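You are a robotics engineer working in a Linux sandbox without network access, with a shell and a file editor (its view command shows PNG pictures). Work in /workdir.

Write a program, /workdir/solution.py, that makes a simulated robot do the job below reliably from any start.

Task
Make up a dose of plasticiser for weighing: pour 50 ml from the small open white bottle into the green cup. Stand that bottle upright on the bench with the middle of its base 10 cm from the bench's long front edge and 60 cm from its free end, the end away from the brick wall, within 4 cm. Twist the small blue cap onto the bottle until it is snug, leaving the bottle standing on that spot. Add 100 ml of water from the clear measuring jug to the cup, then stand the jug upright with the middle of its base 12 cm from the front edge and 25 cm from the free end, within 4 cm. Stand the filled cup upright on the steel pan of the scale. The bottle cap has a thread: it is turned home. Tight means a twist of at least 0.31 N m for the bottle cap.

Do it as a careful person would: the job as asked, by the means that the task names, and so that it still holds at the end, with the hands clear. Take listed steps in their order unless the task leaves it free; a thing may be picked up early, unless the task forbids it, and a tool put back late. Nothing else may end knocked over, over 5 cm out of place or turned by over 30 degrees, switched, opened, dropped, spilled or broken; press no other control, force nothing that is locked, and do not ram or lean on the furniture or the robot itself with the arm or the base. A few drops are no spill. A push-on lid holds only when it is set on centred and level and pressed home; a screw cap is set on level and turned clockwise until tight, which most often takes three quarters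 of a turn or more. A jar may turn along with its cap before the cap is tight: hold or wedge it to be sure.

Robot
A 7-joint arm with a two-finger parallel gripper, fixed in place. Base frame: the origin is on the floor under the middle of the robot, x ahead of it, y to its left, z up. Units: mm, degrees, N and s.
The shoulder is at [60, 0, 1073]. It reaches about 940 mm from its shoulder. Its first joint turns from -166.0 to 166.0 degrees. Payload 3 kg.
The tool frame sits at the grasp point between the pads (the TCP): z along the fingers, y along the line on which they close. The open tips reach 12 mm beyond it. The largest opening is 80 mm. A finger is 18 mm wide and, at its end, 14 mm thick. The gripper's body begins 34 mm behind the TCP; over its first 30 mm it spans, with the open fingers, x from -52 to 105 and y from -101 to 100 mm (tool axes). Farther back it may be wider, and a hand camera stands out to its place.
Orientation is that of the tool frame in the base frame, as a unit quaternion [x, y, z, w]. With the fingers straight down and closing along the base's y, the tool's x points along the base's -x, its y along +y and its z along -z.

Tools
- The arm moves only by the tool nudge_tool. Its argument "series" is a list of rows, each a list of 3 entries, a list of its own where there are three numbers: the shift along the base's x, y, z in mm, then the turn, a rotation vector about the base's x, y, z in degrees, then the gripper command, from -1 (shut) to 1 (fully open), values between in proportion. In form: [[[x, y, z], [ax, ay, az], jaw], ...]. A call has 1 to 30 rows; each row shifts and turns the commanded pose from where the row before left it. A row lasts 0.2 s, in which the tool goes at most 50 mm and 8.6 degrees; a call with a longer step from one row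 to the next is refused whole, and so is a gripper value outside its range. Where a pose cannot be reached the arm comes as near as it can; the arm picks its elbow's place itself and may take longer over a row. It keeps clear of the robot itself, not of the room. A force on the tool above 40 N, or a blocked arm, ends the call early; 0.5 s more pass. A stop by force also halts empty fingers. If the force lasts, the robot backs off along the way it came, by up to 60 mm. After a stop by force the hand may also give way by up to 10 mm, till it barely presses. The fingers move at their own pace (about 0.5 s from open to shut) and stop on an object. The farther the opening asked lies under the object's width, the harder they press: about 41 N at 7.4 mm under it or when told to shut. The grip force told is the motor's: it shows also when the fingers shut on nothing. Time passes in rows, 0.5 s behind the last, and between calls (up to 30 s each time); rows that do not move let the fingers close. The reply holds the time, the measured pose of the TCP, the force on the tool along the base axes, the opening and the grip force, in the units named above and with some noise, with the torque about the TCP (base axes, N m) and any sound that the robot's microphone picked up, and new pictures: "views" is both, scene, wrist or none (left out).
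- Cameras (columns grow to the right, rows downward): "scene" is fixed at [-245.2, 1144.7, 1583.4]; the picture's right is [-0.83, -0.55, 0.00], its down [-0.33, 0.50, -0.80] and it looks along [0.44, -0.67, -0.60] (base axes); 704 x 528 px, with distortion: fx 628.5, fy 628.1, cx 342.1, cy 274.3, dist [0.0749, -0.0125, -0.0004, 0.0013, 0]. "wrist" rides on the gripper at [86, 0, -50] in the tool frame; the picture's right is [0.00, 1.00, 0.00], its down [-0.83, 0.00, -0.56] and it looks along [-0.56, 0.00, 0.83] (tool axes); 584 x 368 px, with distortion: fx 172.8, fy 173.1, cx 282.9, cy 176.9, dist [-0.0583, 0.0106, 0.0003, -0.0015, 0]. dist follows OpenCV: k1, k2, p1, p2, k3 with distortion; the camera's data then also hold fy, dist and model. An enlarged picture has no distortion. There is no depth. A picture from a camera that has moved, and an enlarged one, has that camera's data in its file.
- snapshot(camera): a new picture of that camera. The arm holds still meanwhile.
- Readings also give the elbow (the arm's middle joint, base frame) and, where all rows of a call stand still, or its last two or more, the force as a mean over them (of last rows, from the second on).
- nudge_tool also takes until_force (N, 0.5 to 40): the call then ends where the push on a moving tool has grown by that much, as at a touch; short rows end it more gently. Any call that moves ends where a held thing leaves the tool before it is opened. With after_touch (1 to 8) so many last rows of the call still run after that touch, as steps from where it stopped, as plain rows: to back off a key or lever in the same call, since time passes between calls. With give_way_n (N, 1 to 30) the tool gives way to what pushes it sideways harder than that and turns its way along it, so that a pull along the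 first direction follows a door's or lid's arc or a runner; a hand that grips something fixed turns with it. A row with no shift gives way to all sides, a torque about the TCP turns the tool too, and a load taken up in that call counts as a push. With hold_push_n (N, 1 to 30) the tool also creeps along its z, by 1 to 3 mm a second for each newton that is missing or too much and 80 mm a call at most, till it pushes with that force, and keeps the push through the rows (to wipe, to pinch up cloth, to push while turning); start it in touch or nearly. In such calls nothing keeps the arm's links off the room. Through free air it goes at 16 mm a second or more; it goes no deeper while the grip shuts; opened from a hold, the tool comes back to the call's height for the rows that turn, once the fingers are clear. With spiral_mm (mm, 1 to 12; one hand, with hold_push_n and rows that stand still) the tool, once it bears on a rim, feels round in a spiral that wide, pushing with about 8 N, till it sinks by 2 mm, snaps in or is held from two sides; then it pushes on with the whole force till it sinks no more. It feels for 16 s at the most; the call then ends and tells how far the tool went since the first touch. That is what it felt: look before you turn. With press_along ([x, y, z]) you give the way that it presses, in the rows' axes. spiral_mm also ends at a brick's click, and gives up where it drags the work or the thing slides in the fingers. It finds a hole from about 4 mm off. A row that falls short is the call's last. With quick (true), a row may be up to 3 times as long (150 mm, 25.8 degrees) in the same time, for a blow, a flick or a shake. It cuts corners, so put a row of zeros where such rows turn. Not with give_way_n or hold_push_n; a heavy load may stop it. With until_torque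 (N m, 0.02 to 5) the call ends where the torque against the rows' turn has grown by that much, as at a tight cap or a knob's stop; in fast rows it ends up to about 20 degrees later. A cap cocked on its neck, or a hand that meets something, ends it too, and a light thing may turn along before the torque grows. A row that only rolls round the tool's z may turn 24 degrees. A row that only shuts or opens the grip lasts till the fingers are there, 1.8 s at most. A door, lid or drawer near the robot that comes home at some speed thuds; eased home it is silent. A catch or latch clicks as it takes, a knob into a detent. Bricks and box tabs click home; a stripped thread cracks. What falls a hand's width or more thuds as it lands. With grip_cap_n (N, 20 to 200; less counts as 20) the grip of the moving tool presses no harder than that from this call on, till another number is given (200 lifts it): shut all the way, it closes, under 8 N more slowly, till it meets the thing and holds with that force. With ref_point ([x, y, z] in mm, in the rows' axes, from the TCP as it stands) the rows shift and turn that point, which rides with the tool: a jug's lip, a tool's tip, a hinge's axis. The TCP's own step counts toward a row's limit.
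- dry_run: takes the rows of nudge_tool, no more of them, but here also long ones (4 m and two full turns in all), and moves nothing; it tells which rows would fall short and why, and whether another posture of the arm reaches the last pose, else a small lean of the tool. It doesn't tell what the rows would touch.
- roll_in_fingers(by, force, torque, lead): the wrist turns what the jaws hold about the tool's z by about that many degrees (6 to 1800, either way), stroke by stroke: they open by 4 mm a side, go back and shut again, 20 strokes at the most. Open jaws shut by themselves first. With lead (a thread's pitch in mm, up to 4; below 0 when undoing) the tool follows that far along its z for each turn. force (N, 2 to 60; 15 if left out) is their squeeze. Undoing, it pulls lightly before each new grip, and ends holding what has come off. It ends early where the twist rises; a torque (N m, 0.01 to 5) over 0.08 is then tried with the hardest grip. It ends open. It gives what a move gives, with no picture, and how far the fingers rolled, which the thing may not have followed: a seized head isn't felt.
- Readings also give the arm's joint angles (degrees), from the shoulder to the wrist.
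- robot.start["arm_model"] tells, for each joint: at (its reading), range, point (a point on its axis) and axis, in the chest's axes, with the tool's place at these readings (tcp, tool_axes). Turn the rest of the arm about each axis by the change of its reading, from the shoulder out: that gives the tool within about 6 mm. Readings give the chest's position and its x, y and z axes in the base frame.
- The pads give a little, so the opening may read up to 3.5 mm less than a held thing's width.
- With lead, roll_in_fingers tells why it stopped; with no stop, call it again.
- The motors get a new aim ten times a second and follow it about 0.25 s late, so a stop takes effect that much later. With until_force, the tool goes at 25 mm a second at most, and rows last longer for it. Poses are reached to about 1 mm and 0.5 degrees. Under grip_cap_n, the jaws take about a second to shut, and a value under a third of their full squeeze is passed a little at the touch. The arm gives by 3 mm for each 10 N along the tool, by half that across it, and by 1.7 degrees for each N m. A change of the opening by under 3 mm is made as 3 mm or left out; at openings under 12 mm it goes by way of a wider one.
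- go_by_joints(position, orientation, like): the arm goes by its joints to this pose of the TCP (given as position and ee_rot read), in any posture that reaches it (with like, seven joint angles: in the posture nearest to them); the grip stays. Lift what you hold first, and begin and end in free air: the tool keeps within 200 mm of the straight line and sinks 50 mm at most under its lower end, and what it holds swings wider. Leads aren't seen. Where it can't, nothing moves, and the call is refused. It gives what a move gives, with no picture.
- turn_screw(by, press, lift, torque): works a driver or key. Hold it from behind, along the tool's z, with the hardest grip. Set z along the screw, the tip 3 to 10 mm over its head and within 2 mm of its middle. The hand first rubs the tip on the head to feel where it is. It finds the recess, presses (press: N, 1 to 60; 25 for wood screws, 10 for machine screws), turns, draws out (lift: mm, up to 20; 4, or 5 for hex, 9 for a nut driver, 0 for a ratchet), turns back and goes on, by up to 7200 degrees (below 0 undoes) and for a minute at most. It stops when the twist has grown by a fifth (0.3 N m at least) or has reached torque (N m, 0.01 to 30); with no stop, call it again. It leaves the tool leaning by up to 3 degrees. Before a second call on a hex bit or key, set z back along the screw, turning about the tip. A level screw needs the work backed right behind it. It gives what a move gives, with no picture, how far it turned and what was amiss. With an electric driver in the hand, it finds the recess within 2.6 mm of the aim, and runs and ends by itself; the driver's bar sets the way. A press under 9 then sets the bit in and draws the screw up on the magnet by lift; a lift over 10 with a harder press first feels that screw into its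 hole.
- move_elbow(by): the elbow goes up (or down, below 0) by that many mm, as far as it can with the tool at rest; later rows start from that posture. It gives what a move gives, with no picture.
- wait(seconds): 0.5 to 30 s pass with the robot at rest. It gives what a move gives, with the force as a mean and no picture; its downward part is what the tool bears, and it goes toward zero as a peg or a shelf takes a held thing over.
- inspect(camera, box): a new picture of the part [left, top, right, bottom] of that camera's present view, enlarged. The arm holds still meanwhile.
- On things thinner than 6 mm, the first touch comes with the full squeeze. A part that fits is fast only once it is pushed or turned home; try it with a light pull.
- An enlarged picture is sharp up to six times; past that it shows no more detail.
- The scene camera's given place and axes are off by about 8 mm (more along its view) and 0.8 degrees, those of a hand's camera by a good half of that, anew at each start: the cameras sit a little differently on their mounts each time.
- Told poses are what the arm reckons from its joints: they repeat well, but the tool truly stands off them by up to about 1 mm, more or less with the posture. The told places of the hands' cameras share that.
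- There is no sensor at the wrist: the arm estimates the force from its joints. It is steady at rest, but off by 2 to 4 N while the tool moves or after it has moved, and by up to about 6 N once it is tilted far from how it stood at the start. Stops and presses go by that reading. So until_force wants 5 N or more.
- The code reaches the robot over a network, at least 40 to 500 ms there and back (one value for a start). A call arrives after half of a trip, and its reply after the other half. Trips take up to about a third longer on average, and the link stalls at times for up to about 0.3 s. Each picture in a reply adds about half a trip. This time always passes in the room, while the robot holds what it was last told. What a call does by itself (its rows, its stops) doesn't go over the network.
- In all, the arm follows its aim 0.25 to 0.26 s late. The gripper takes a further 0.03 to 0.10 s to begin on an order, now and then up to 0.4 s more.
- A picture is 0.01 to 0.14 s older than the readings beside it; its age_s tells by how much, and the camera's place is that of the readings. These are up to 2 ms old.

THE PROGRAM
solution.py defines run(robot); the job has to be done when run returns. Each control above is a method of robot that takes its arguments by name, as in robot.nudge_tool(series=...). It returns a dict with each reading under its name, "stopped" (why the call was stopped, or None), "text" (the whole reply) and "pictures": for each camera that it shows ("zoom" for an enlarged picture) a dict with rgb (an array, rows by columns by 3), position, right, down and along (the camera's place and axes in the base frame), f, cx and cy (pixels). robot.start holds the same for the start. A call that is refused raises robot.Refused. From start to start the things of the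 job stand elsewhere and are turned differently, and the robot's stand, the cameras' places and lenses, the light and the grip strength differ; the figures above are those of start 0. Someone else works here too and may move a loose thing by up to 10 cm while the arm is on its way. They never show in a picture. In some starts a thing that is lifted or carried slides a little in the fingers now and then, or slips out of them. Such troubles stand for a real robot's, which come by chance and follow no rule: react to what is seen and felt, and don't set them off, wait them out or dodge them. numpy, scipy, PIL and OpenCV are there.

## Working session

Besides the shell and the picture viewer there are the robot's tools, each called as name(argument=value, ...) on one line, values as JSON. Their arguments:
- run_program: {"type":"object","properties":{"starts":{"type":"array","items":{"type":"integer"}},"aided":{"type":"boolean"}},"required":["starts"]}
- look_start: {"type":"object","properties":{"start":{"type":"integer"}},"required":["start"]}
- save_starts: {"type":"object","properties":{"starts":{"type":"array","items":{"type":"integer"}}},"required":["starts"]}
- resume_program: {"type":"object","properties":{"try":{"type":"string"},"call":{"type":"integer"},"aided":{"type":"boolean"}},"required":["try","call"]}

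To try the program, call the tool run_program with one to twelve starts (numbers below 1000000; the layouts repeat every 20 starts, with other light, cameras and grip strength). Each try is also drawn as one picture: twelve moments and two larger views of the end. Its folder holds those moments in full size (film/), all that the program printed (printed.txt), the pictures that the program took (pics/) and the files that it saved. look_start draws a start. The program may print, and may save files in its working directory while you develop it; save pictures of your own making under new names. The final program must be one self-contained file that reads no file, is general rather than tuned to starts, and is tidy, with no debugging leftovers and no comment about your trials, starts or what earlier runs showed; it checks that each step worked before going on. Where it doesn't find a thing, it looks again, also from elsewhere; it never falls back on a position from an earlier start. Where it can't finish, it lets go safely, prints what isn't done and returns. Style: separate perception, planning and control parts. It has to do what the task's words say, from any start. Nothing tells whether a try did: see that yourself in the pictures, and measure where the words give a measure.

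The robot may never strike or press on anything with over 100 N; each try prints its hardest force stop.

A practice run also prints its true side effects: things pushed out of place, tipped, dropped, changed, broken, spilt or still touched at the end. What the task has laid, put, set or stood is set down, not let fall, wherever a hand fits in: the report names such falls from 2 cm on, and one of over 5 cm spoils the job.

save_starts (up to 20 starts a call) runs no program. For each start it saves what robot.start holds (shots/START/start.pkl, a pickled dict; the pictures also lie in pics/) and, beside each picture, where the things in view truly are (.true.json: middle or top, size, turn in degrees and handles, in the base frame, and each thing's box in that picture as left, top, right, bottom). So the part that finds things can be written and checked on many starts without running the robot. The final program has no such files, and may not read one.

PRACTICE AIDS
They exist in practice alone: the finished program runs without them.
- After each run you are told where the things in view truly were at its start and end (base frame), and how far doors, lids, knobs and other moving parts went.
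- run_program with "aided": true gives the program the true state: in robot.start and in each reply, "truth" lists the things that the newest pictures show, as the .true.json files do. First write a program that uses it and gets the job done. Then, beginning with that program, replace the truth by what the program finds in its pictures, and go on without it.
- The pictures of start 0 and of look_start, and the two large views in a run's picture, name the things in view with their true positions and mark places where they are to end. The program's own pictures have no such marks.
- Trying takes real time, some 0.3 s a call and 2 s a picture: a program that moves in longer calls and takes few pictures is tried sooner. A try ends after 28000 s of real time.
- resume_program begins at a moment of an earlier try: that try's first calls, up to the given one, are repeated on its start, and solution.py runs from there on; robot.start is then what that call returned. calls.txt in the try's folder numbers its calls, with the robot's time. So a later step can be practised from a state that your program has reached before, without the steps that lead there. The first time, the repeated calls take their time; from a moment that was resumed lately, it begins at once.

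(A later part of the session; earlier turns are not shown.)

```bash
cd /workdir; ls; wc -l src/*; cat src/50_hands.py
```

```text
dev
pics
runs
shots
solution.py
src
src_bak1
src_bak2
src_bak3
src_bak4
src_bak5
src_bak6
start0
   154 src/10_model.py
   214 src/20_view.py
   212 src/22_things.py
    81 src/24_bench.py
   131 src/26_close.py
   261 src/30_plan.py
   347 src/35_manoeuvre.py
   130 src/40_control.py
   204 src/45_observer.py
   476 src/50_hands.py
   118 src/60_job.py
  2328 total


class Loose(Trouble):
    """A thing has slid in the fingers, or out of them, and is to be gripped anew."""


def exceeds(slide, limits):
    return np.linalg.norm(slide[:3]) >= limits[0] or abs(slide[3]) >= limits[1]


class Handler:
    """Takes things up and puts them down, checking by eye and by touch."""

    SLIDE = {"bottle": (2.5, 1.2), "jug": (4.0, 2.5), "cap": (2.5, 4.0)}     # the least shift and turn that count
    LOOSE = {"bottle": (9.0, 8.0), "jug": (7.0, 9.0), "cap": (6.5, 4.0)}     # those that call for a new grip
    LEAST_SUPPORT = {"bottle": 0.42, "jug": 0.3, "cap": 0.45}

    def __init__(self, arm, observer, planner):
        self.arm, self.observer, self.planner, self.scene = arm, observer, planner, planner.scene
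        self.grip = None        # how the hand holds something, if it does
        self.key = None         # that thing's stance
        self.origin = None      # where it stood
        self.taken = None       # its pose in the tool when it was gripped
        self.looks = None       # that pose as the camera saw it
        self.slide = None       # how it has slid since
        self.hold_seen = True   # whether the last look showed that
        self.unseen = 0         # how many holds in a row were given up because it did not

    @property
    def held(self):
        """The held thing's name and its present pose."""
        return self.grip.name, self.arm.tool @ self.grip.held

    def go_to_hover(self, plans):
        """Open the fingers and go to the start of the best of these plans. Gives that plan, or None."""
        plans = [plan for plan in plans if plan.hover is not None]
        choice = plans and self.planner.best_way(self.arm.joints, np.array([plan.hover for plan in plans]),
                                                 np.array([plan.merit for plan in plans]), self.arm.gap)
        if not choice:
            return None
        self.arm.grip(plans[choice[0]].grip.opening)
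        self.arm.swing(choice[1])
        return plans[choice[0]]

    def pick(self, name, planning):
        """Find a thing, take it up in the best way that planning offers and give that plan."""
        for _ in range(4):
            self.observer.locate(name)
            self.observer.check_others(name)
            plan = self.go_to_hover(planning())
            if plan is not None and self.take(plan.grip, plan.yaw):
                return plan
        raise Trouble(f"the {name} could not be taken up")

    def take(self, grip, yaw):
        """From the hover go in, grip and lift a little; back out if the thing has moved or isn't held."""
        arm, scene, name = self.arm, self.scene, grip.name
        planned, passed = scene.foot[name], []
        for offset in grip.way_in:
            passed.append(grip.tool_at(upright_key(scene.foot[name], yaw), offset))
            arm.glide(passed[-1], 120.0)
            seen = self.observer.confirm(name, scene.foot[name], yaw, strictness=0.75)
            turned = name == "jug" and abs(wrap(scene.yaw[name] - yaw)) > 8.0
            if not seen or turned or np.linalg.norm(scene.foot[name] - planned) > 9.0:
                break
        else:
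            key = upright_key(scene.foot[name], yaw)
            arm.glide(grip.tool_at(key, grip.way_in[-1]))
            if not arm.press(grip.tool_at(key)[:3, 3] - arm.aim[:3, 3], 9.0, 4.0):
                if self.close_on(grip, key):
                    return True
            arm.grip(grip.opening)
        arm.glide(np.array(passed[::-1]), 120.0)
        return False

    def pinch(self, grip):
        self.arm.grip(SHUT)
        return grip.gap[0] <= self.arm.gap <= grip.gap[1]

    def close_on(self, grip, key):
        """Shut the fingers, note how the thing looks in them and try the hold with a small lift.

        A centring grip pinches twice, a quarter turn apart.
        """
        if not self.pinch(grip):
            return False
        if grip.name in self.SLIDE:
            self.looks = slid(fit_held(self.view_hold(grip), grip.name, grip.held)[0], grip.held)[0]
        if grip.centring:
            first, key = key, key + [0.0, 0.0, 0.0, 90.0, 0.0]
            self.arm.grip(self.arm.gap + 5.0)
            self.arm.grip(grip.opening)
            self.arm.glide(np.array([grip.tool_at(each, 25.0 * UP) for each in (first, key)]), 80.0, 40.0)
            self.arm.glide(grip.tool_at(key), 30.0)
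            if not self.pinch(grip):
                return False
        self.grip, self.key, self.origin = copy.copy(grip), key, key[:3]
        self.taken, self.slide, self.hold_seen = grip.held, np.zeros(4), True
        del self.scene.foot[grip.name]
        self.lift(12.0, 30.0)
        return True

    def lift(self, height, speed=50.0):
        self.carry([np.r_[self.key[:2], max(self.key[2], self.origin[2] + height), self.key[3:]]], speed)

    def carry(self, keys, speed=120.0, turn_speed=28.0):
        """Take the held thing through key stances."""
        keys = np.array([self.key] + list(keys))
        try:
            self.arm.glide(key_path(keys[None], self.grip.held, 20.0, 4.0)[0], speed, turn_speed)
            self.key = keys[-1]
        except Trouble:
            self.key = key_of(self.held[1], self.key[3])
            raise
        finally:
            self.check_hold()

    def check_hold(self):
        if self.arm.gap < self.grip.gap[0] or "left the tool" in (self.arm.reading["stopped"] or ""):
            name, self.grip = self.grip.name, None
            self.scene.foot[name] = np.r_[self.key[:2], BENCH_Z]
            raise Loose(f"the {name} slipped out of the fingers")

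    def view_hold(self, grip):
        foot = (self.arm.tool @ grip.held)[:3, 3]
        return self.observer.close_up_of("cap", foot, 10.0) if grip.name == "cap" else self.observer.wide()

    def watch_hold(self):
        """Look how the thing sits in the fingers and allow for any slide. Tells whether it has slid."""
        name = self.grip.name
        if name not in self.SLIDE:
            return False
        slide, rating, gain = fit_held(self.view_hold(self.grip), name, self.looks, self.slide)
        self.hold_seen = rating > self.LEAST_SUPPORT[name]
        if rating < 0.75 * self.LEAST_SUPPORT[name] or gain < 0.06 or not exceeds(slide - self.slide, self.SLIDE[name]):
            return False
        self.slide, self.grip.held = slide, slid(slide, self.taken)[0]
        return True

    def demand_firm_hold(self):
        """Ask for a new grip if the thing has slid far, or is out of sight where a new grip may bring it back."""
        name = self.grip.name
        self.unseen = 0 if self.hold_seen else self.unseen + 1
        if exceeds(self.slide, self.LOOSE[name]) or 0 < self.unseen <= 3:
            raise Loose(f"the {name} no longer sits as it was gripped")

    def put_down(self, goal):
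        """Carry the held thing to a goal, set it down and draw the hand back."""
        if abs(self.key[4]) < 5.0:
            self.lift(self.grip.height - (self.origin[2] - BENCH_Z))
        merits, paths = placings(self.planner, self.grip, self.arm.joints[None], self.key[None], goal)
        if merits[0] < 0.0:
            raise Trouble(f"there is no free way for the {self.grip.name}")
        self.carry(paths[0, 1:4])
        self.watch_hold()
        self.carry(paths[0, 4:], 80.0)
        self.set_down(goal[2])

    def set_down(self, level):
        """Lower the held thing until it stands, let go and draw the hand back."""
        arm, grip = self.arm, self.grip
        self.watch_hold()
        self.carry([np.r_[self.key[:2], level + 25.0, self.key[3], 0.0]], 50.0)
        for _ in range(3):
            touched = arm.press(-45.0 * UP, 8.0, 1.5)
            self.check_hold()
            if touched and self.held[1][2, 3] < level + 4.0:
                break
        if not touched:
            raise Trouble(f"the {grip.name} found nothing to stand on")
        self.scene.foot[grip.name], self.scene.yaw[grip.name] = np.r_[self.held[1][:2, 3], level], self.key[3]
        self.grip = None
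        arm.grip(grip.opening)
        turned = stance(upright_key(np.zeros(3), self.key[3]))
        arm.glide(np.array([pose(carried(turned, offset)) @ arm.aim for offset in grip.way_in[::-1]]), 100.0)

    def let_go(self):
        """After a mishap: stand whatever is still in the fingers on the bench and take the hand clear."""
        arm = self.arm
        try:
            if self.grip is not None:
                self.observer.check_others(held=self.held)
                self.put_down(free_spot(self.planner, self.grip.name, np.r_[self.origin[:2], BENCH_Z], 60.0)[0])
                return
        except Trouble:
            if self.grip is not None:
                self.carry([np.r_[self.key[:4], 0.0]])
                self.scene.foot[self.grip.name], self.grip = np.r_[self.key[:2], BENCH_Z], None
        arm.aim = arm.tool
        if arm.opening == SHUT and arm.gap > 0.6 and arm.reading["gripper_force"] > 5.0:
            for _ in range(5):
                if arm.press(-75.0 * UP, 8.0, 2.5):
                    break
        if arm.opening == SHUT:
            arm.grip(OPEN if arm.gap > 8.0 or arm.tool[2, 2] > -0.7 else 30.0)
        self.draw_back()

    def draw_back(self):
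        """Leave along the fingers and rise, unless there is more room straight up."""
        arm = self.arm
        back, rise = -70.0 * arm.tool[:3, 2], max(BENCH_Z + 260.0 - arm.tool[2, 3], 10.0) * UP
        ways = np.array([[pose(offset) @ arm.aim for offset in np.r_[np.linspace(0.0 * first, first, 4), np.linspace(first, last, 6)]]
                         for first, last in ((back, back * [1.0, 1.0, 0.0] + np.maximum(rise, back * UP)), (0.3 * rise, rise))])
        near = tuple(name for name, foot in self.scene.foot.items() if np.linalg.norm((foot - arm.tool[:3, 3])[:2]) < 70.0)
        safety = self.planner.follow(np.array([arm.joints] * 2), ways, arm.gap, touching=near + ("bench",))[0]
        arm.glide(ways[int(safety[0] < min(safety[1], 0.2))], 80.0)


class Doser:
    """Pours a dose into the cup in dips and reads the level between them.

    While much is missing, the vessel runs dry at each tilt, so that its shape limits what can come out.
    The rest is topped up in short dips.
    """

    FIRST_TILT = {"bottle": 75.0, "jug": 54.0}      # up to which even a well filled vessel keeps everything
    TILT_DOUBT = {"bottle": 1.4, "jug": 1.8}        # how well the tilt is known from one hold to another
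    SHORT_SHARE = {"bottle": 0.6, "jug": 0.85}      # of what could flow out, that does so in a short dip
    LONG_DIP, SHORT_DIP = 7.0, 0.5                  # s
    TOP_UP = 20.0
    CLOSE_ENOUGH = (2.2, 3.5)                       # in a steady hold; after a slide

    def __init__(self, handler, name, amount):
        self.handler, self.name, self.amount = handler, name, amount
        self.arm, self.observer, self.scene = handler.arm, handler.observer, handler.scene
        self.tilt = self.FIRST_TILT[name]           # up to which the vessel keeps everything in its present hold
        self.sure_tilt = self.tilt                  # the same in any hold
        self.reached = None                         # the tilt of a dip that is yet to be gauged
        self.short = False                          # whether that was a short one
        self.dry_dips = 0
        self.before = None                          # what the cup held at first
        self.poured = 0.0

    @property
    def missing(self):
        return self.amount - self.poured

    def pour(self, goal):
        """With the vessel in the hand, pour until the dose is in the cup."""
        handler = self.handler
        pouring, course = Pouring(handler.planner, handler.grip, goal), None
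        self.tilt, self.reached = self.sure_tilt, None
        handler.lift(handler.grip.height)
        for _ in range(40):
            if course is None:
                course = self.go_to_gauge(pouring)
            has_slid = self.follow_hold(pouring.gauge_key(*course))
            if not self.gauge():
                course = None
            elif self.missing < self.CLOSE_ENOUGH[has_slid]:
                return
            elif self.tilt > pouring.high - 1.0:
                raise Trouble(f"the {self.name} has run empty after {self.poured:.0f} ml")
            else:
                handler.demand_firm_hold()
                self.dip(pouring, *course)
        raise Trouble(f"only {self.poured:.0f} ml have come out of the {self.name}")

    def follow_hold(self, key):
        """If the vessel has slid, bring it back to this stance and count only on what is sure of its tilts."""
        handler = self.handler
        has_slid = handler.watch_hold()
        if not handler.hold_seen:
            self.reached = None
        if has_slid:
            sag = key[4] - key_of(handler.held[1], key[3])[4]
            self.tilt, self.reached = self.sure_tilt, self.reached and self.reached - max(sag, 0.0)
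            handler.carry([key], 50.0, 10.0)
        return has_slid

    def go_to_gauge(self, pouring):
        """Choose the heading to pour in and go where the camera looks into the cup: (yaw, side)."""
        merit, _, yaw, side = pouring.headings(self.arm.joints[None], self.handler.key[None])
        if merit < 0.0:
            raise Trouble(f"there is no room to pour from the {self.name}")
        self.handler.carry(pouring.to_gauge(self.handler.key, yaw, side)[1:])
        return yaw, side

    def gauge(self):
        """Read how much has been poured. If the cup has been moved, find it again instead and say no."""
        handler, cup = self.handler, self.scene.foot["cup"]
        view = self.observer.confirm("cup", cup, reach=12.0, held=handler.held)
        if view is None:
            if not self.observer.spot("cup", held=handler.held):
                aside = handler.key + np.r_[90.0 * heading(bearing(handler.key[:3] - cup)) + 40.0 * UP, 0.0, 0.0]
                if handler.grip.rate(handler.planner, self.arm.joints, [[handler.key, aside]])[0][0] > 0.0:
                    handler.carry([aside])
                if not self.observer.spot("cup", held=handler.held):
                    raise Trouble("the cup is no longer in view")
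            return False
        level = read_level(view, self.scene.foot["cup"])
        if level is None or cup_volume(level) < (self.before or 0.0) + self.poured - 18.0:
            raise Trouble("the level in the cup is not to be seen")
        self.note(cup_volume(level))
        return True

    def note(self, volume):
        """Take in what the cup holds, which cannot fall much; a short dip has left some of what could flow."""
        if self.before is None:
            self.before = volume if volume > LEAST_READABLE else 0.0
        gain = max(volume - self.before - self.poured, -2.0)
        self.poured += gain
        if self.reached is not None:
            left = max(gain, 0.0) * (1.0 / self.SHORT_SHARE[self.name] - 1.0) * self.short
            self.tilt = max(next_tilt(self.name, self.reached, -left), self.tilt if gain < 1.5 else self.sure_tilt)
            self.sure_tilt = max(self.sure_tilt, self.tilt - self.TILT_DOUBT[self.name])
            self.dry_dips = min(self.dry_dips + 1, 3) if self.short and gain < 1.5 else 0
            self.reached = None

    def dip(self, pouring, yaw, side):
        """Tilt the vessel over the cup by as much as the missing amount allows, and come back."""
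        handler, short = self.handler, self.missing <= self.TOP_UP
        amount = 0.8 * self.missing / self.SHORT_SHARE[self.name] + 2.5 * self.dry_dips if short else 0.88 * self.missing - 7.0
        tilt = next_tilt(self.name, self.tilt, amount)
        way = pouring.dip(yaw, side, max(self.tilt - 5.0, pouring.low))
        handler.carry(way[1:])
        handler.carry(pouring.tilting(yaw, handler.key[4], tilt - 0.8), turn_speed=4.0)
        lag = handler.key[4] - key_of(handler.held[1], yaw)[4]
        handler.carry([pour_key(self.name, pouring.cup, yaw, tilt + lag)], turn_speed=2.0)
        self.arm.rest(self.SHORT_DIP if short else self.LONG_DIP)
        self.reached, self.short = key_of(handler.held[1], yaw)[4], short
        handler.carry(pouring.tilting(yaw, handler.key[4], way[-1][4]) + way[::-1])


class Capper:
    """Sets the cap on the bottle, runs it down its thread and tightens it."""

    RUNNING_PUSH = 12.0
    FIRM_PUSH = 37.0        # the bench's friction under this push is what holds the bottle against the twist
    TWIST_ERROR = 0.03      # how far the arm's reading of the twist may be off
    PECKS = sorted(itertools.product((0.0, 2.0, -2.0, 4.0, -4.0), (0.0, 1.8, -1.8), [0.0]), key=np.linalg.norm)

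    def __init__(self, handler):
        self.handler = handler
        self.arm, self.observer, self.planner, self.scene = handler.arm, handler.observer, handler.planner, handler.scene
        self.grip = cap_grip()
        self.sank = []          # for each turn on the thread, whether the cap went down
        self.twist = 0.0
        self.begun = False

    @property
    def roll(self):
        return np.degrees(self.arm.joints[6])

    def set_on(self):
        """Fetch the cap and seat it level on the neck."""
        handler = self.handler
        for _ in range(3):
            goal = handler.pick("cap", lambda: cap_plans(self.planner)).goal
            if goal is None:
                break
            handler.put_down(goal)
        else:
            raise Trouble("the cap does not stay in easy reach")
        route = cap_route(handler.origin, self.scene.foot["bottle"], handler.key[3])
        if handler.grip.rate(self.planner, self.arm.joints, [[handler.key] + route])[0][0] < 0.0:
            raise Trouble("there is no free way for the cap")
        handler.carry(route, 100.0)
        self.seat(self.sight_mouth())
        self.scene.capped = True
        handler.grip = None

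    def sight_mouth(self):
        """The middle of the mouth, seen from two sides so that the camera's own errors cancel."""
        handler, feet = self.handler, []
        for turn in (self.roll - STROKE[0] - 180.0, 180.0):
            handler.carry([handler.key + [0.0, 0.0, 0.0, turn, 0.0]], turn_speed=40.0)
            foot = self.scene.foot["bottle"]
            view = self.observer.close_up(foot + circle(MOUTH_RADIUS + 12.0, 12) + HEIGHT["bottle"] * UP)
            foot, rating = fit_mouth(view, foot)
            if rating < 0.4:
                raise Trouble("the bottle's mouth is not where it stood")
            feet.append(foot + (self.arm.tool - view.tool)[:3, 3] * [1.0, 1.0, 0.0])
        self.scene.foot["bottle"] = np.mean(feet, 0)
        return self.scene.foot["bottle"] + HEIGHT["bottle"] * UP

    def seat(self, mouth):
        """Lower the cap over the neck; where it meets the rim, try again close by, chiefly along the pads."""
        handler, yaw = self.handler, self.handler.key[3]
        handler.watch_hold()
        handler.demand_firm_hold()
        for offset in carried(pose(turn=yaw * UP), self.PECKS):
            handler.carry([upright_key(mouth + offset, yaw, 4.0)], 40.0)
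            handler.carry([upright_key(mouth + offset, yaw, -4.5)], 10.0)
            if self.arm.tool[2, 3] - self.arm.aim[2, 3] < 1.4:
                self.arm.bear_down(self.RUNNING_PUSH)
                if mouth[2] - 18.0 < handler.held[1][2, 3] < mouth[2] - 4.5:
                    return
                self.arm.bear_down(0.0)
            handler.carry([upright_key(mouth + offset, yaw, 4.0)], 30.0)
        handler.lift(handler.grip.height)
        raise Trouble("the cap does not go over the neck")

    def come_back(self):
        """Return to a cap that already sits on the bottle."""
        foot = self.observer.locate("bottle") + CAP_HOME * UP
        if self.handler.go_to_hover(plans_over_cap(self.planner, foot)) is None:
            raise Trouble("there is no free way to the cap")

    def release(self):
        """Take the push off, so that no finger drags the cap along, and open."""
        self.arm.shift(self.arm.tool[:3, 3] - self.arm.aim[:3, 3] + 2.5 * UP, 30.0)
        self.arm.grip(self.grip.opening)

    def regrip(self):
        """Let go, turn back to the start of a stroke and grip the cap anew, level and with the whole pads."""
        arm = self.arm
        self.release()
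        foot, yaw = self.scene.foot["bottle"] + CAP_HOME * UP, bearing(arm.aim[:3, 0])
        keys = [upright_key(foot, yaw + turn) for turn in (0.0, 0.0, self.roll - STROKE[0])]
        arm.glide(key_path([keys], self.grip.held)[0], 60.0, 40.0)
        if arm.press(-4.0 * UP, 9.0):
            raise Trouble("the fingers met the bottle")
        if not self.handler.pinch(self.grip) or arm.gap < 2.0 * OUTLINE["cap"][0, 0] - 0.9:
            raise Trouble("the fingers missed the cap's middle")

    def turn(self, angle, push, drop=0.0, step=8.0):
        """Turn the cap on under a push. Gives how far it sank, or None if that was cut short."""
        arm = self.arm
        if self.roll + angle > STROKE[1] + 10.0 or arm.tool[2, 3] < BENCH_Z + CAP_HOME + 3.0:
            self.regrip()
        steady = abs(arm.push - push) < 5.0 or arm.bear_down(push, 0.8 if push > 30.0 else 2.0)
        before = arm.tool[2, 3]
        if not steady or arm.twist(angle, drop, step):
            self.regrip()
            return None
        self.scene.foot["bottle"] = np.r_[arm.tool[:2, 3], BENCH_Z]
        return before - arm.tool[2, 3]

    def run_down(self):
        """Turn the cap under a light push until it has gone down its thread and sinks no more."""
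        drop = THREAD_LEAD * 70.0 / 360.0
        for _ in range(14):
            sunk = self.turn(70.0, self.RUNNING_PUSH, drop)
            if sunk is not None:
                self.sank.append(sunk > 0.45 * drop)
            if sum(self.sank) >= 2 and not any(self.sank[-2:]):
                return
        raise Trouble("the cap does not run down its thread")

    def mean_twist(self, push, count):
        """The twist as the cap is turned on in small steps under this push, eased where the arm stops at it."""
        twists, least = [], 0.9 * push
        for _ in range(2 * count):
            if self.turn(4.0, push, step=2.0) is None:
                push = max(push - 0.8, least)
            else:
                twists.append(self.arm.torque)
            if len(twists) == count:
                return np.mean(twists[3:])
        raise Trouble("the push on the cap does not stay steady")

    def tighten(self):
        """Press the bottle onto the bench and turn until it has been dragged round for a while."""
        self.regrip()
        idle = self.mean_twist(0.0, 14)
        for _ in range(3):
            self.twist = max(self.twist, self.mean_twist(self.FIRM_PUSH, 18) - idle)
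            if self.twist > TIGHT:
                return
        if self.twist < TIGHT - self.TWIST_ERROR:
            raise Trouble(f"the cap's twist came to only {self.twist:.2f} N m")

    def close(self):
        """Do what is left to do of the capping, and take the hand clear."""
        if self.scene.capped:
            self.come_back()
        else:
            self.set_on()
        try:
            self.regrip()
            self.run_down()
            self.tighten()
        finally:
            self.release()
            self.arm.shift(90.0 * UP)
```

```bash
cd /workdir; cat src/60_job.py
```

```text
# ======================================================================================
# The job
# ======================================================================================

class Job:
    """The steps of the task. Each can be begun again after a mishap and goes on from where it was."""

    TRIES = 5
    NEW_GRIPS = 30
    LEAST_ROOM = 14.0

    def __init__(self, robot):
        self.arm, self.scene = Arm(robot), Scene()
        self.planner = Planner(self.scene)
        self.observer = Observer(self.arm, self.planner)
        self.handler = Handler(self.arm, self.observer, self.planner)
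        self.capper = Capper(self.handler)
        self.dosers = {"bottle": Doser(self.handler, "bottle", PLASTICISER_DOSE), "jug": Doser(self.handler, "jug", WATER_DOSE)}

    def steps(self):
        return [("find the bench and the things", self.observer.survey),
                ("pour the plasticiser", lambda: self.dose("bottle")),
                ("stand the bottle on its spot", lambda: self.stand("bottle")),
                ("cap the bottle", self.cap),
                ("add the water", lambda: self.dose("jug")),
                ("stand the jug on its spot", lambda: self.stand("jug")),
                ("stand the cup on the scale", self.weigh),
                ("check that all is in place", self.check)]

    def attempt(self, step):
        """Do a step, and after a mishap free the hand and begin it again. Gives what the step reports."""
        failures, slips = 0, 0
        while True:
            try:
                return step()
            except Trouble as trouble:
                print(f"Mishap: {trouble}.")
                self.free_hand()
                slips += isinstance(trouble, Loose)
                failures += not isinstance(trouble, Loose)
                if failures == self.TRIES or slips == self.NEW_GRIPS:
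                    raise

    def free_hand(self):
        try:
            self.handler.let_go()
        except Trouble as trouble:
            print(f"Mishap while letting go: {trouble}.")

    def goal_of(self, name):
        """Where a vessel is to stand; the cup is moved away first if it is in the way."""
        spot = self.scene.bench.point(*SPOTS[name])
        if free_spot(self.planner, name, spot)[1] < self.LEAST_ROOM and self.scene.foot["cup"][2] < PAN_Z:
            if self.handler.grip is not None:
                self.handler.let_go()
            plan = self.handler.pick("cup", lambda: cup_plans(self.planner, [clear_place(self.planner)]))
            self.handler.put_down(plan.goal)
        goal, room = free_spot(self.planner, name, spot)
        if room < 5.0:
            raise Trouble(f"the {name}'s spot is not free")
        return goal

    def take_vessel(self, name, planning):
        """Have a vessel in the hand; gives where it is to stand."""
        goal = self.goal_of(name)
        if self.handler.grip is None:
            self.handler.pick(name, lambda: vessel_plans(self.planner, name, goal, planning))
        return goal

    def dose(self, name):
        self.dosers[name].pour(self.take_vessel(name, pouring_plan))
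        return f"{self.dosers[name].poured:.0f} ml"

    def miss(self, name):
        """Look how far a vessel stands from its spot."""
        return np.linalg.norm(self.observer.locate(name) - self.scene.bench.point(*SPOTS[name]))

    def stand(self, name):
        for _ in range(3):
            if self.handler.grip is None and (miss := self.miss(name)) < SPOT_TOLERANCE - 10.0:
                return f"{miss:.0f} mm off"
            self.handler.put_down(self.take_vessel(name, moving_plan))
        raise Trouble(f"the {name} does not stay on its spot")

    def cap(self):
        if self.capper.begun:
            self.stand("bottle")
        self.capper.begun = True
        self.capper.close()
        return f"{self.capper.twist:.2f} N m, " + self.stand("bottle")

    def weigh(self):
        scene = self.scene
        goals = [scene.pan - nearer * heading(scene.bench.yaw + 90.0) for nearer in (0.0, 20.0, 40.0, 55.0)]
        for _ in range(3):
            if scene.foot["cup"][2] == PAN_Z:
                offset = np.abs(scene.bench.local(self.observer.locate("cup")) - scene.bench.local(scene.pan))[:2]
                if (offset + OUTLINE["cup"][0, 0] < np.array(PAN_SIZE) / 2.0).all():
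                    return f"{np.linalg.norm(offset):.0f} mm from the pan's middle"
            self.handler.put_down(self.handler.pick("cup", lambda: cup_plans(self.planner, goals)).goal)
        raise Trouble("the cup does not stay on the pan")

    def check(self):
        return ", ".join(f"{name} {self.stand(name)}" for name in SPOTS)


def run(robot):
    job = Job(robot)
    steps = job.steps()
    for index, (title, step) in enumerate(steps):
        try:
            report = job.attempt(step)
        except Trouble:
            print("Not done: " + "; ".join(title for title, _ in steps[index:]) + ".")
            return
        print(f"Done: {title}" + (f" ({report})." if report else "."))
```

```bash
cd /workdir; cat src/10_model.py src/35_manoeuvre.py
```

```text
"""Dose plasticiser and water into the green cup, cap the bottle and stand the cup on the scale.

The file has five parts: the known shapes, perception, planning, control, and the job itself.
Lengths are in mm, angles in degrees (joint angles in radians), volumes in ml.
"""
import collections
import copy
import itertools

import cv2
import numpy as np
from scipy.ndimage import map_coordinates
from scipy.optimize import least_squares
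from scipy.spatial.transform import Rotation

# ======================================================================================
# The task and the shapes of its things
# ======================================================================================

PLASTICISER_DOSE = 50.0
WATER_DOSE = 100.0
SPOTS = {"bottle": (600.0, 100.0), "jug": (250.0, 120.0)}       # from the bench's free end, from its front edge
SPOT_TOLERANCE = 40.0
TIGHT = 0.31                        # N m

BENCH_Z = 850.0
PAN_Z = 955.0
PAN_SIZE = (316.0, 230.0)
SCALE_FRONT = (196.0, 36.0)         # the housing's front edge: ahead of the pan's middle, over the bench

# Outlines of the round things as (radius, height) from the foot up.
OUTLINE = {
    "bottle": np.array([[35.0, 0.0], [35.0, 115.0], [16.0, 145.0], [16.0, 165.0]]),
    "cup": np.array([[39.0, 0.0], [51.85, 85.0]]),
    "jug": np.array([[50.0, 0.0], [60.0, 145.0]]),
    "cap": np.array([[18.4, 0.0], [18.4, 16.0]]),
}
HEIGHT = {name: outline[-1, 1] for name, outline in OUTLINE.items()}
INNER = {"bottle": np.array([[33.5, 3.0], [33.5, 114.0], [14.2, 145.0], [14.2, 165.0]]),
         "jug": np.array([[47.5, 4.0], [57.5, 145.0]])}
CAP_HOME = 152.0                    # the height of the cap's lower edge when it is screwed down
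THREAD_LEAD = 4.5
JUG_SPOUT = 70.5                    # the spout's tip from the jug's axis
JUG_HANDLE = (89.0, 102.5, 10.0)    # inner and outer face from the axis, half width
JUG_HANDLE_Z = (27.0, 138.0)

UP = np.array([0.0, 0.0, 1.0])


class Trouble(Exception):
    """A step did not work out."""


def heading(angle):
    """Level unit vector(s) at this angle from the base's x."""
    angle = np.radians(angle)
    return np.stack([np.cos(angle), np.sin(angle), np.zeros_like(angle)], -1)


def bearing(vector):
    return float(np.degrees(np.arctan2(vector[1], vector[0])))


def wrap(angle):
    return (angle + 180.0) % 360.0 - 180.0


def pose(position=(0.0, 0.0, 0.0), turn=(0.0, 0.0, 0.0)):
    """4 x 4 pose from a position and a rotation vector."""
    result = np.eye(4)
    result[:3, :3] = Rotation.from_rotvec(turn, degrees=True).as_matrix()
    result[:3, 3] = position
    return result


def aimed_pose(position, z, x):
    """Pose with its z along one direction and its x as near to another as can be."""
    z = np.asarray(z, float) / np.linalg.norm(z)
    x = np.asarray(x, float) - z * (z @ x)
    x /= np.linalg.norm(x)
    result = pose(position)
    result[:3, :3] = np.column_stack([x, np.cross(z, x), z])
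    return result


def stance(keys):
    """Pose(s) of a vessel from (x, y, z, yaw, tilt): its foot, where it pours to, how far it leans."""
    keys = np.asarray(keys, float)
    yaw, tilt = np.radians(keys[..., 3]), np.radians(keys[..., 4])
    cy, sy, ct, st = np.cos(yaw), np.sin(yaw), np.cos(tilt), np.sin(tilt)
    result = np.zeros(keys.shape[:-1] + (4, 4))
    result[..., :3, 0] = np.stack([cy * ct, sy * ct, -st], -1)
    result[..., :3, 1] = np.stack([-sy, cy, 0 * cy], -1)
    result[..., :3, 2] = np.stack([cy * st, sy * st, ct], -1)
    result[..., :3, 3] = keys[..., :3]
    result[..., 3, 3] = 1.0
    return result


def key_of(frame, yaw):
    """The stance nearest to a pose, its yaw taken near a given one."""
    yaw = yaw + wrap(bearing(frame[:3, 1]) - 90.0 - yaw)
    return np.r_[frame[:3, 3], yaw, np.degrees(np.arctan2(frame[:3, 2] @ heading(yaw), frame[2, 2]))]


def carried(frame, points):
    """Points given in a frame, expressed in that frame's parent."""
    return np.asarray(points, float) @ frame[:3, :3].T + frame[:3, 3]


def turn_between(start, end):
    """Rotation vector(s) in the base's axes that lead from one pose to the other."""
    relative = end[..., :3, :3] @ np.swapaxes(start[..., :3, :3], -1, -2)
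    return Rotation.from_matrix(relative.reshape(-1, 3, 3)).as_rotvec(degrees=True).reshape(relative.shape[:-1])


def blend(start, end, shares):
    """Poses on the straight way between two poses."""
    shares = np.asarray(shares, float)[:, None]
    result = np.tile(np.eye(4), (len(shares), 1, 1))
    result[:, :3, 3] = start[..., :3, 3] + shares * (end[..., :3, 3] - start[..., :3, 3])
    result[:, :3, :3] = (Rotation.from_rotvec(shares * turn_between(start, end), degrees=True).as_matrix()
                         @ start[..., :3, :3])
    return result


def circle(radius, count, start=0.0, end=360.0):
    return radius * heading(np.linspace(start, end, count, endpoint=False))


class Bench:
    """The bench's own axes: u from the free end along the front edge, v from that edge inward."""

    def __init__(self, corner, yaw):
        self.yaw = yaw
        self.frame = pose([corner[0], corner[1], BENCH_Z], [0.0, 0.0, yaw])

    def point(self, u, v, height=0.0):
        return carried(self.frame, [u, v, height])

    def local(self, points):
        return (np.asarray(points) - self.frame[:3, 3]) @ self.frame[:3, :3]


class Scene:
    """What is known of the workplace: the bench, the pan's middle, and each thing's foot and yaw."""

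    def __init__(self, bench=None):
        self.bench = bench
        self.pan = None
        self.foot = {}
        self.yaw = {}
        self.surveyed = False
        self.capped = False


# ---- grips, and the ways that the held things take

LIP = {"bottle": 16.0, "jug": JUG_SPOUT}
POUR_TILTS = {"bottle": (44.0, 96.0), "jug": (40.0, 80.0)}      # from where the lip is kept over the cup; the most
CARRY_HEIGHT = {"bottle": 115.0, "jug": 115.0, "cup": 200.0, "cap": 210.0}
GAUGE_HEIGHT = 330.0                # of the camera
YAW_STEP = 15.0
ALL_ROUND = np.arange(0.0, 360.0, YAW_STEP)

# A way to take a thing up: how good it is, the grip, the thing's yaw, the posture at the hover, where it is to go.
Plan = collections.namedtuple("Plan", "merit grip yaw hover goal")


class Grip:
    """A way to hold a thing: the tool's pose and its way in, both in the thing's frame."""

    def __init__(self, name, tool, way_in, opening, gap, gauges=()):
        self.name = name
        self.held = np.linalg.inv(tool)
        self.way_in = np.array(way_in, float)       # offsets from the grasp, the farthest first
        self.opening = opening                      # on the way in
        self.gap = gap                              # least and most opening that means a hold
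        self.gauges = gauges                        # (tilt, offset of the cup from the camera) with a free view
        self.height = CARRY_HEIGHT[name]            # how high over the bench the thing is carried
        self.centring = False                       # whether it is pinched twice, to bring it onto the tool's axis

    def tool_at(self, key, offset=(0.0, 0.0, 0.0)):
        return stance(key) @ pose(offset) @ np.linalg.inv(self.held)

    def entry(self, keys, step=30.0):
        """Tool paths from the hover to the grasp for things at these stances."""
        corners = np.vstack([self.way_in, np.zeros(3)])
        offsets = [corners[:1]] + [np.linspace(a, b, int(np.linalg.norm(b - a) / step) + 2)[1:]
                                   for a, b in zip(corners, corners[1:])]
        return np.stack([self.tool_at(keys, offset) for offset in np.vstack(offsets)], -3)

    def rate(self, planner, joints, keys, touching=()):
        """How the arm would follow as it carries the thing through key stances."""
        return planner.without(self.name).follow(joints, key_path(keys, self.held), np.mean(self.gap),
                                                 load_balls(self.name, self.held), touching)


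def bottle_grip():
    """Round the body, from the side; the bottle pours away from the hand."""
    return Grip("bottle", aimed_pose([-6.0, 0.0, 80.0], [1.0, 0.0, -0.2126], UP), [[-70, 0, 120], [-70, 0, 0]],
                80.0, (62.0, 74.0), [(44.0, np.array([0.0, side * 190.0, 0.0])) for side in (-1, 1)])


def rim_grip(name, angle, side, slant=0.0, depth=18.0):
    """A pinch of the wall from above, at this angle round the rim, the hand slanted along the wall."""
    (low, _), (high, height) = OUTLINE[name]
    lean = (high - low) / height
    outward, along = heading(angle), side * heading(angle + 90.0)
    tool = aimed_pose((high - 1.0 - lean * depth) * outward + (height - depth) * UP, -UP - lean * outward, along)
    tool = tool @ pose(turn=[0.0, slant, 0.0])
    back = -tool[:3, 2]
    return Grip(name, tool, [100.0 * back + 30.0 * outward * (name == "cup"), 35.0 * back], 30.0, (0.6, 7.0),
                [(0.0, 145.0 * outward - 40.0 * along)])


def cap_grip(slant=0.0):
    """Round the cap's side with the tips just over the bench, from above or slanted with the camera uppermost."""
    height = 1.5 + 12.0 * np.cos(np.radians(slant)) + 10.0 * np.sin(np.radians(slant))
    tool = aimed_pose(height * UP, -UP, heading(0.0)) @ pose(turn=[0.0, slant, 0.0])
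    return Grip("cap", tool, [-90.0 * tool[:3, 2], -35.0 * tool[:3, 2]], 58.0, (33.0, 40.0))


def upright_key(foot, yaw, lift=0.0):
    return np.r_[foot + lift * UP, yaw, 0.0]


def merit_of(safety, travel):
    return safety - travel / 3000.0


def entries(planner, grip, keys, lift):
    """Ways to take a thing up from these stances: (index of the stance, hover posture, safety, lifted posture)."""
    keys = np.array(keys)
    paths = grip.entry(keys)
    index, hover = postures(paths[:, 0])
    if not len(index):
        return index, hover, np.zeros(0), hover
    safety, joints, _ = planner.follow(hover, paths[index], grip.opening, touching=(grip.name, "bench"))
    lifts = np.stack([keys[index], keys[index] + [0.0, 0.0, lift, 0.0, 0.0]], 1)
    lift_safety, joints, _ = planner.follow(joints, key_path(lifts, grip.held), grip.opening, touching=(grip.name, "bench"))
    return index, hover, np.minimum(safety, lift_safety), joints


def safest(safety, joints, keep):
    """Indices of the few safest postures."""
    order = np.argsort(-safety - joint_margin(joints) / 1000.0)[:keep]
    return order[safety[order] >= safety[order[0]] - 0.25]


def transfers(key, goal, yaw, height):
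    """Key stances from where a thing is held to just over its goal: straight, coming down early, and bowed."""
    top = max(key[2], BENCH_Z + height)
    start, end, over = np.r_[key[:2], top, key[3:]], np.r_[goal[:2], top, yaw, 0.0], upright_key(goal, yaw, 30.0)
    middle = (start + end) / 2.0
    bow = np.r_[130.0 * heading(bearing(middle[:3] - ARM_FOOT)), 0.0, 0.0]
    return [[key, start, np.r_[middle[:4], 0.0], end, over],
            [key, start, middle, np.r_[(middle[:3] + end[:3]) / 2.0, end[3:]], over],
            [key, start, middle + bow, end, over]]


def placings(planner, grip, joints, keys, goal):
    """For each posture and stance the best way to put the held thing down: (merits, key stances)."""
    turns = np.arange(-150.0, 151.0, YAW_STEP * 2)
    paths = np.array([path for key in keys for turn in turns for path in transfers(key, goal, key[3] + turn, grip.height)])
    index = np.repeat(np.arange(len(keys)), len(paths) // len(keys))
    safety, joints, travel = grip.rate(planner, joints[index], paths)
    yaws = paths[:, -1, 3]
    stands = np.array([upright_key(goal, yaw) for yaw in yaws])
    leave = planner.without(grip.name).follow(joints, grip.entry(stands)[:, ::-1], grip.opening, touching=("bench",))[0]
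    if grip.name == "jug":
        handles = goal - JUG_HANDLE[1] * heading(yaws) + 40.0 * UP
        leave = np.minimum(leave, planner.distance(handles, ("jug", "bench")) / 60.0)
    merit = merit_of(np.minimum(safety, leave), travel).reshape(len(keys), -1)
    return merit.max(1), paths[np.arange(len(keys)) * merit.shape[1] + merit.argmax(1)]


def moving_plan(planner, grip, yaws, goal):
    """The best way to take a thing up with this grip and one of these yaws, and to put it down at a goal."""
    foot = planner.scene.foot[grip.name]
    index, hover, safety, joints = entries(planner, grip, [upright_key(foot, yaw) for yaw in yaws], grip.height)
    if not len(index):
        return Plan(-np.inf, grip, 0.0, None, goal)
    good = safest(safety, joints, 24)
    keys = np.array([upright_key(foot, yaws[i], grip.height) for i in index[good]])
    merit = np.minimum(safety[good], placings(planner, grip, joints[good], keys, goal)[0])
    best = good[np.argmax(merit)]
    return Plan(merit.max(), grip, yaws[index[best]], hover[best], goal)


def liked(plan, liking):
    return plan._replace(merit=liking * plan.merit)


# ---- pouring

def pour_key(name, cup, yaw, tilt):
    """The stance that holds the lip as low over the cup as the vessel's side allows."""
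    height = HEIGHT[name]
    heights = np.linspace(0.0, height, 60)
    radii = np.interp(heights, OUTLINE[name][:, 1], OUTLINE[name][:, 0])
    radii = np.maximum(radii, LIP[name] - 0.6 * (height - heights))
    c, s = np.cos(np.radians(tilt)), np.sin(np.radians(tilt))
    ahead, above = radii * c + heights * s, heights * c - radii * s
    back = 12.0 + ahead[-1]
    outside = np.maximum(back - ahead - OUTLINE["cup"][-1, 0], 0.0)
    room = 26.0
    needed = HEIGHT["cup"] + np.sqrt(np.maximum(room ** 2 - outside ** 2, 0.0)) - above
    lift = max(needed[outside < room].max(), 38.0 - above.min())
    return np.r_[cup - back * heading(yaw) + lift * UP, yaw, tilt]


class Pouring:
    """The stances of a vessel that pours into the cup, and the search for good headings for them."""

    def __init__(self, planner, grip, goal):
        self.planner, self.grip, self.goal = planner, grip, goal
        self.low, self.high = POUR_TILTS[grip.name]

    @property
    def cup(self):
        return self.planner.scene.foot["cup"]

    def gauge_key(self, yaw, side):
        """The stance from which the camera looks past the vessel into the cup."""
        tilt, offset = self.grip.gauges[side]
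        key = np.array([0.0, 0.0, 0.0, yaw, tilt])
        camera = (self.grip.tool_at(key) @ WRIST_CAMERA)[:3, 3]
        key[:3] = self.cup + GAUGE_HEIGHT * UP - carried(pose(turn=[0, 0, yaw]), offset) - camera
        return key

    def to_gauge(self, key, yaw, side):
        gauge = self.gauge_key(yaw, side)
        return [key, np.r_[key[:2], max(key[2], gauge[2]), key[3:]], gauge]

    def tilting(self, yaw, start, end, count=None):
        tilts = np.linspace(start, end, count or int(abs(end - start) / 6.0) + 2)
        return [pour_key(self.grip.name, self.cup, yaw, tilt) for tilt in tilts]

    def dip(self, yaw, side, tilt):
        """From the gauging stance to pouring at this tilt."""
        gauge, keys = self.gauge_key(yaw, side), self.tilting(yaw, self.low, tilt)
        return [gauge, np.r_[keys[0][:2], max(gauge[2], keys[0][2]), keys[0][3:]]] + keys

    def headings(self, joints, keys, keep=12):
        """The best of all ways on from these postures and stances: (merit, which of them, yaw, side)."""
        options = list(itertools.product(range(len(keys)), np.arange(-180.0, 181.0, YAW_STEP), range(len(self.grip.gauges))))
        options = [(i, keys[i, 3] + turn, side) for i, turn, side in options]
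        safety, joints, travel = self.grip.rate(self.planner, joints[[i for i, _, _ in options]],
                                                [self.to_gauge(keys[i], yaw, side) for i, yaw, side in options])
        good = np.flatnonzero(safety >= min(safety.max(), LEAST_SAFETY))
        dip_safety, _, dip_travel = self.grip.rate(self.planner, joints[good],
                                                   [self.dip(*options[i][1:], self.high) for i in good], ("cup",))
        merit = merit_of(np.minimum(safety[good], dip_safety), travel[good] + dip_travel)
        best = np.argsort(-merit)[:keep]
        gauges = np.array([self.gauge_key(*options[i][1:]) for i in good[best]])
        merit = np.minimum(merit[best], 0.1 + placings(self.planner, self.grip, joints[good[best]], gauges, self.goal)[0])
        return (merit.max(),) + options[good[best[np.argmax(merit)]]]


def pouring_plan(planner, grip, yaws, goal):
    """The best way to take a vessel up with this grip and one of these yaws, pour from it and put it down at a goal."""
    foot = planner.scene.foot[grip.name]
    index, hover, safety, joints = entries(planner, grip, [upright_key(foot, yaw) for yaw in yaws], grip.height)
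    if not len(index):
        return Plan(-np.inf, grip, 0.0, None, goal)
    good = safest(safety, joints, 10)
    keys = np.array([upright_key(foot, yaws[i], grip.height) for i in index[good]])
    merit, which, _, _ = Pouring(planner, grip, goal).headings(joints[good], keys)
    return Plan(min(merit, safety[good[which]]), grip, yaws[index[good[which]]], hover[good[which]], goal)


def vessel_plans(planner, name, goal, planning):
    """Ways to take up a vessel. The jug is pinched beside its handle, where it hangs steadiest."""
    if name == "bottle":
        return [planning(planner, bottle_grip(), ALL_ROUND, goal)]
    plans = []
    for liking, angle, slants in ((1.0, 153.0, (0.0,)), (0.9, 153.0, (15.0, -15.0)), (0.6, 125.0, (0.0, 15.0, -15.0))):
        for way_round, side, slant in itertools.product((1, -1), (1, -1), slants):
            grip = rim_grip(name, way_round * angle, side, slant, 16.0 if slant else 22.0)
            plans.append(liked(planning(planner, grip, [planner.scene.yaw[name]], goal), liking))
        if max(plan.merit for plan in plans) > 0.55 * liking:
            break
    return plans


def capacity(name):
    """How much a vessel keeps at each tilt: (tilts, volumes)."""
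    inner = INNER[name]
    x, z = np.meshgrid(np.arange(-60.0, 60.0, 0.25), np.arange(inner[0, 1], HEIGHT[name], 0.25))
    cells = 2.0 * np.sqrt(np.maximum(np.interp(z, inner[:, 1], inner[:, 0]) ** 2 - x * x, 0.0)) * 0.25 ** 2 / 1000.0
    tilts = np.arange(POUR_TILTS[name][0], POUR_TILTS[name][1] + 0.1, 2.0)
    return tilts, np.array([cells[(z - HEIGHT[name]) * np.cos(tilt) < (x - LIP[name] + 2.5) * np.sin(tilt)].sum()
                            for tilt in np.radians(tilts)])


def next_tilt(name, tilt, amount):
    """The tilt that pours this amount at the most from a vessel that has run dry at a given tilt."""
    tilts, volumes = capacity(name)
    return float(np.interp(amount - np.interp(tilt, tilts, volumes), -volumes, tilts))


# ---- the cup and the cap

STROKE = (-150.0, 65.0)             # the last joint's angles between which the cap is turned


def cup_plans(planner, goals):
    """Ways to take up the cup for one of these goals, the first liked best."""
    plans = []
    for slant, side in itertools.product((0.0, 20.0), (1, -1)):
        grip = rim_grip("cup", 0.0, side, slant, 18.0 if slant else 22.0)
        for goal in goals:
            plan = moving_plan(planner, grip, ALL_ROUND, goal)
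            plans.append(liked(plan, 1.0 - slant / 70.0 - np.linalg.norm(goal - goals[0]) / 200.0))
            if plan.merit > 0.9:
                break
        if max(plan.merit for plan in plans) > 0.72:
            break
    return plans


def cap_route(foot, bottle, yaw):
    """Key stances from where the cap lies to over the bottle."""
    return [upright_key(foot, yaw, 25.0), upright_key(foot + 0.3 * (bottle - foot), yaw, CARRY_HEIGHT["cap"]),
            upright_key(bottle, yaw, CARRY_HEIGHT["cap"])]


def cap_plans(planner):
    """Ways to take up the cap for the bottle, with room for a second pinch a quarter turn on.

    Where it lies too far off or too hemmed in for that, they are ways to bring it to a better place.
    """
    foot, grip = planner.scene.foot["cap"], cap_grip()
    grip.centring = True
    index, hover, safety, joints = entries(planner, grip, [upright_key(foot, yaw) for yaw in ALL_ROUND], 25.0)
    plans = []
    if len(index):
        keys = [[upright_key(foot, yaw + turn, lift) for turn, lift in ((0.0, 25.0), (90.0, 25.0), (90.0, 0.0))]
                + cap_route(foot, planner.scene.foot["bottle"], yaw + 90.0) for yaw in ALL_ROUND[index]]
        way_safety, joints, _ = planner.follow(joints, key_path(keys, grip.held), grip.opening, touching=("cap", "bench"))
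        merit = np.minimum(safety, way_safety) - np.abs(np.degrees(joints[:, 6]) - np.mean(STROKE)) / 1000.0
        plans = [Plan(merit[i], grip, ALL_ROUND[index[i]], hover[i], None) for i in np.argsort(-merit)[:4]]
    return plans if plans and plans[0].merit > 0.45 else plans + fetching_plans(planner)


def fetching_plans(planner):
    """Ways to bring the cap to a handy place, low over the bench if there is room."""
    goal, plans = handy_place(planner), []
    if np.linalg.norm(goal - planner.scene.foot["cap"]) < 20.0:
        return []
    for height, slant in itertools.product((45.0, CARRY_HEIGHT["cap"]), (0.0, 20.0, 40.0)):
        grip = cap_grip(slant)
        grip.height = height
        plans.append(moving_plan(planner, grip, ALL_ROUND, goal))
        if plans[-1].merit > 0.6:
            break
    return plans


def plans_over_cap(planner, foot):
    """Ways to grip the cap where it sits on the bottle, at the start of a stroke."""
    grip = cap_grip()
    index, hover, safety, joints = entries(planner.without("bottle"), grip, [upright_key(foot, yaw) for yaw in ALL_ROUND], 1.0)
    merit = safety - np.abs(np.degrees(joints[:, 6]) - STROKE[0]) / 500.0
    return [Plan(merit[i], grip, ALL_ROUND[index[i]], hover[i], None) for i in np.argsort(-merit)[:4]]


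def room_at(planner, name, places):
    """How much room a thing would have at each of these places."""
    balls = body_balls(name)[:8 * max(1, int(HEIGHT[name] / 35))]
    return (planner.distance(places[:, None] + balls[:, :3], (name, "bench")) - balls[:, 3]).min(1)


def free_spot(planner, name, spot, reach=21.0):
    """The place on the bench near a spot that leaves a thing room: (place, room)."""
    places = spot + np.vstack([np.zeros((1, 3))] + [circle(reach * share, 16) for share in (0.33, 0.67, 1.0)])
    room = np.minimum(room_at(planner, name, places), planner.scene.bench.local(places)[:, 1] - OUTLINE[name][0, 0] + 15.0)
    best = np.argmax(np.minimum(room, 35.0) - 10.0 * np.linalg.norm(places - spot, axis=1) / reach)
    return places[best], room[best]


def clear_place(planner):
    """A place for the cup between the two spots that is out of the way of both."""
    scene = planner.scene
    places = grid(scene.bench.frame, np.arange(330.0, 560.0, 10.0), np.arange(80.0, 200.0, 10.0)).reshape(-1, 3)
    room = room_at(planner, "cup", places)
    for name, spot in SPOTS.items():
        apart = np.linalg.norm(places - scene.bench.point(*spot), axis=1)
        room = np.minimum(room, apart - OUTLINE[name][:, 0].max() - OUTLINE["cup"][-1, 0])
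    return places[np.argmax(room)]


def handy_place(planner):
    """A place for the cap, near to where it lies, that is in easy reach and leaves the hand room to turn."""
    scene = planner.scene
    places = grid(scene.bench.frame, np.arange(80.0, 950.0, 10.0), np.arange(80.0, 160.0, 10.0)).reshape(-1, 3)
    room = planner.distance(places + 60.0 * UP, ("cap", "bench"))
    reach = np.linalg.norm((places - ARM_FOOT)[:, :2], axis=1)
    return places[np.argmax(np.minimum(room, 160.0) - np.maximum(np.abs(reach - 540.0) - 160.0, 0.0)
                            - 0.05 * np.linalg.norm(places - scene.foot["cap"], axis=1))]
```

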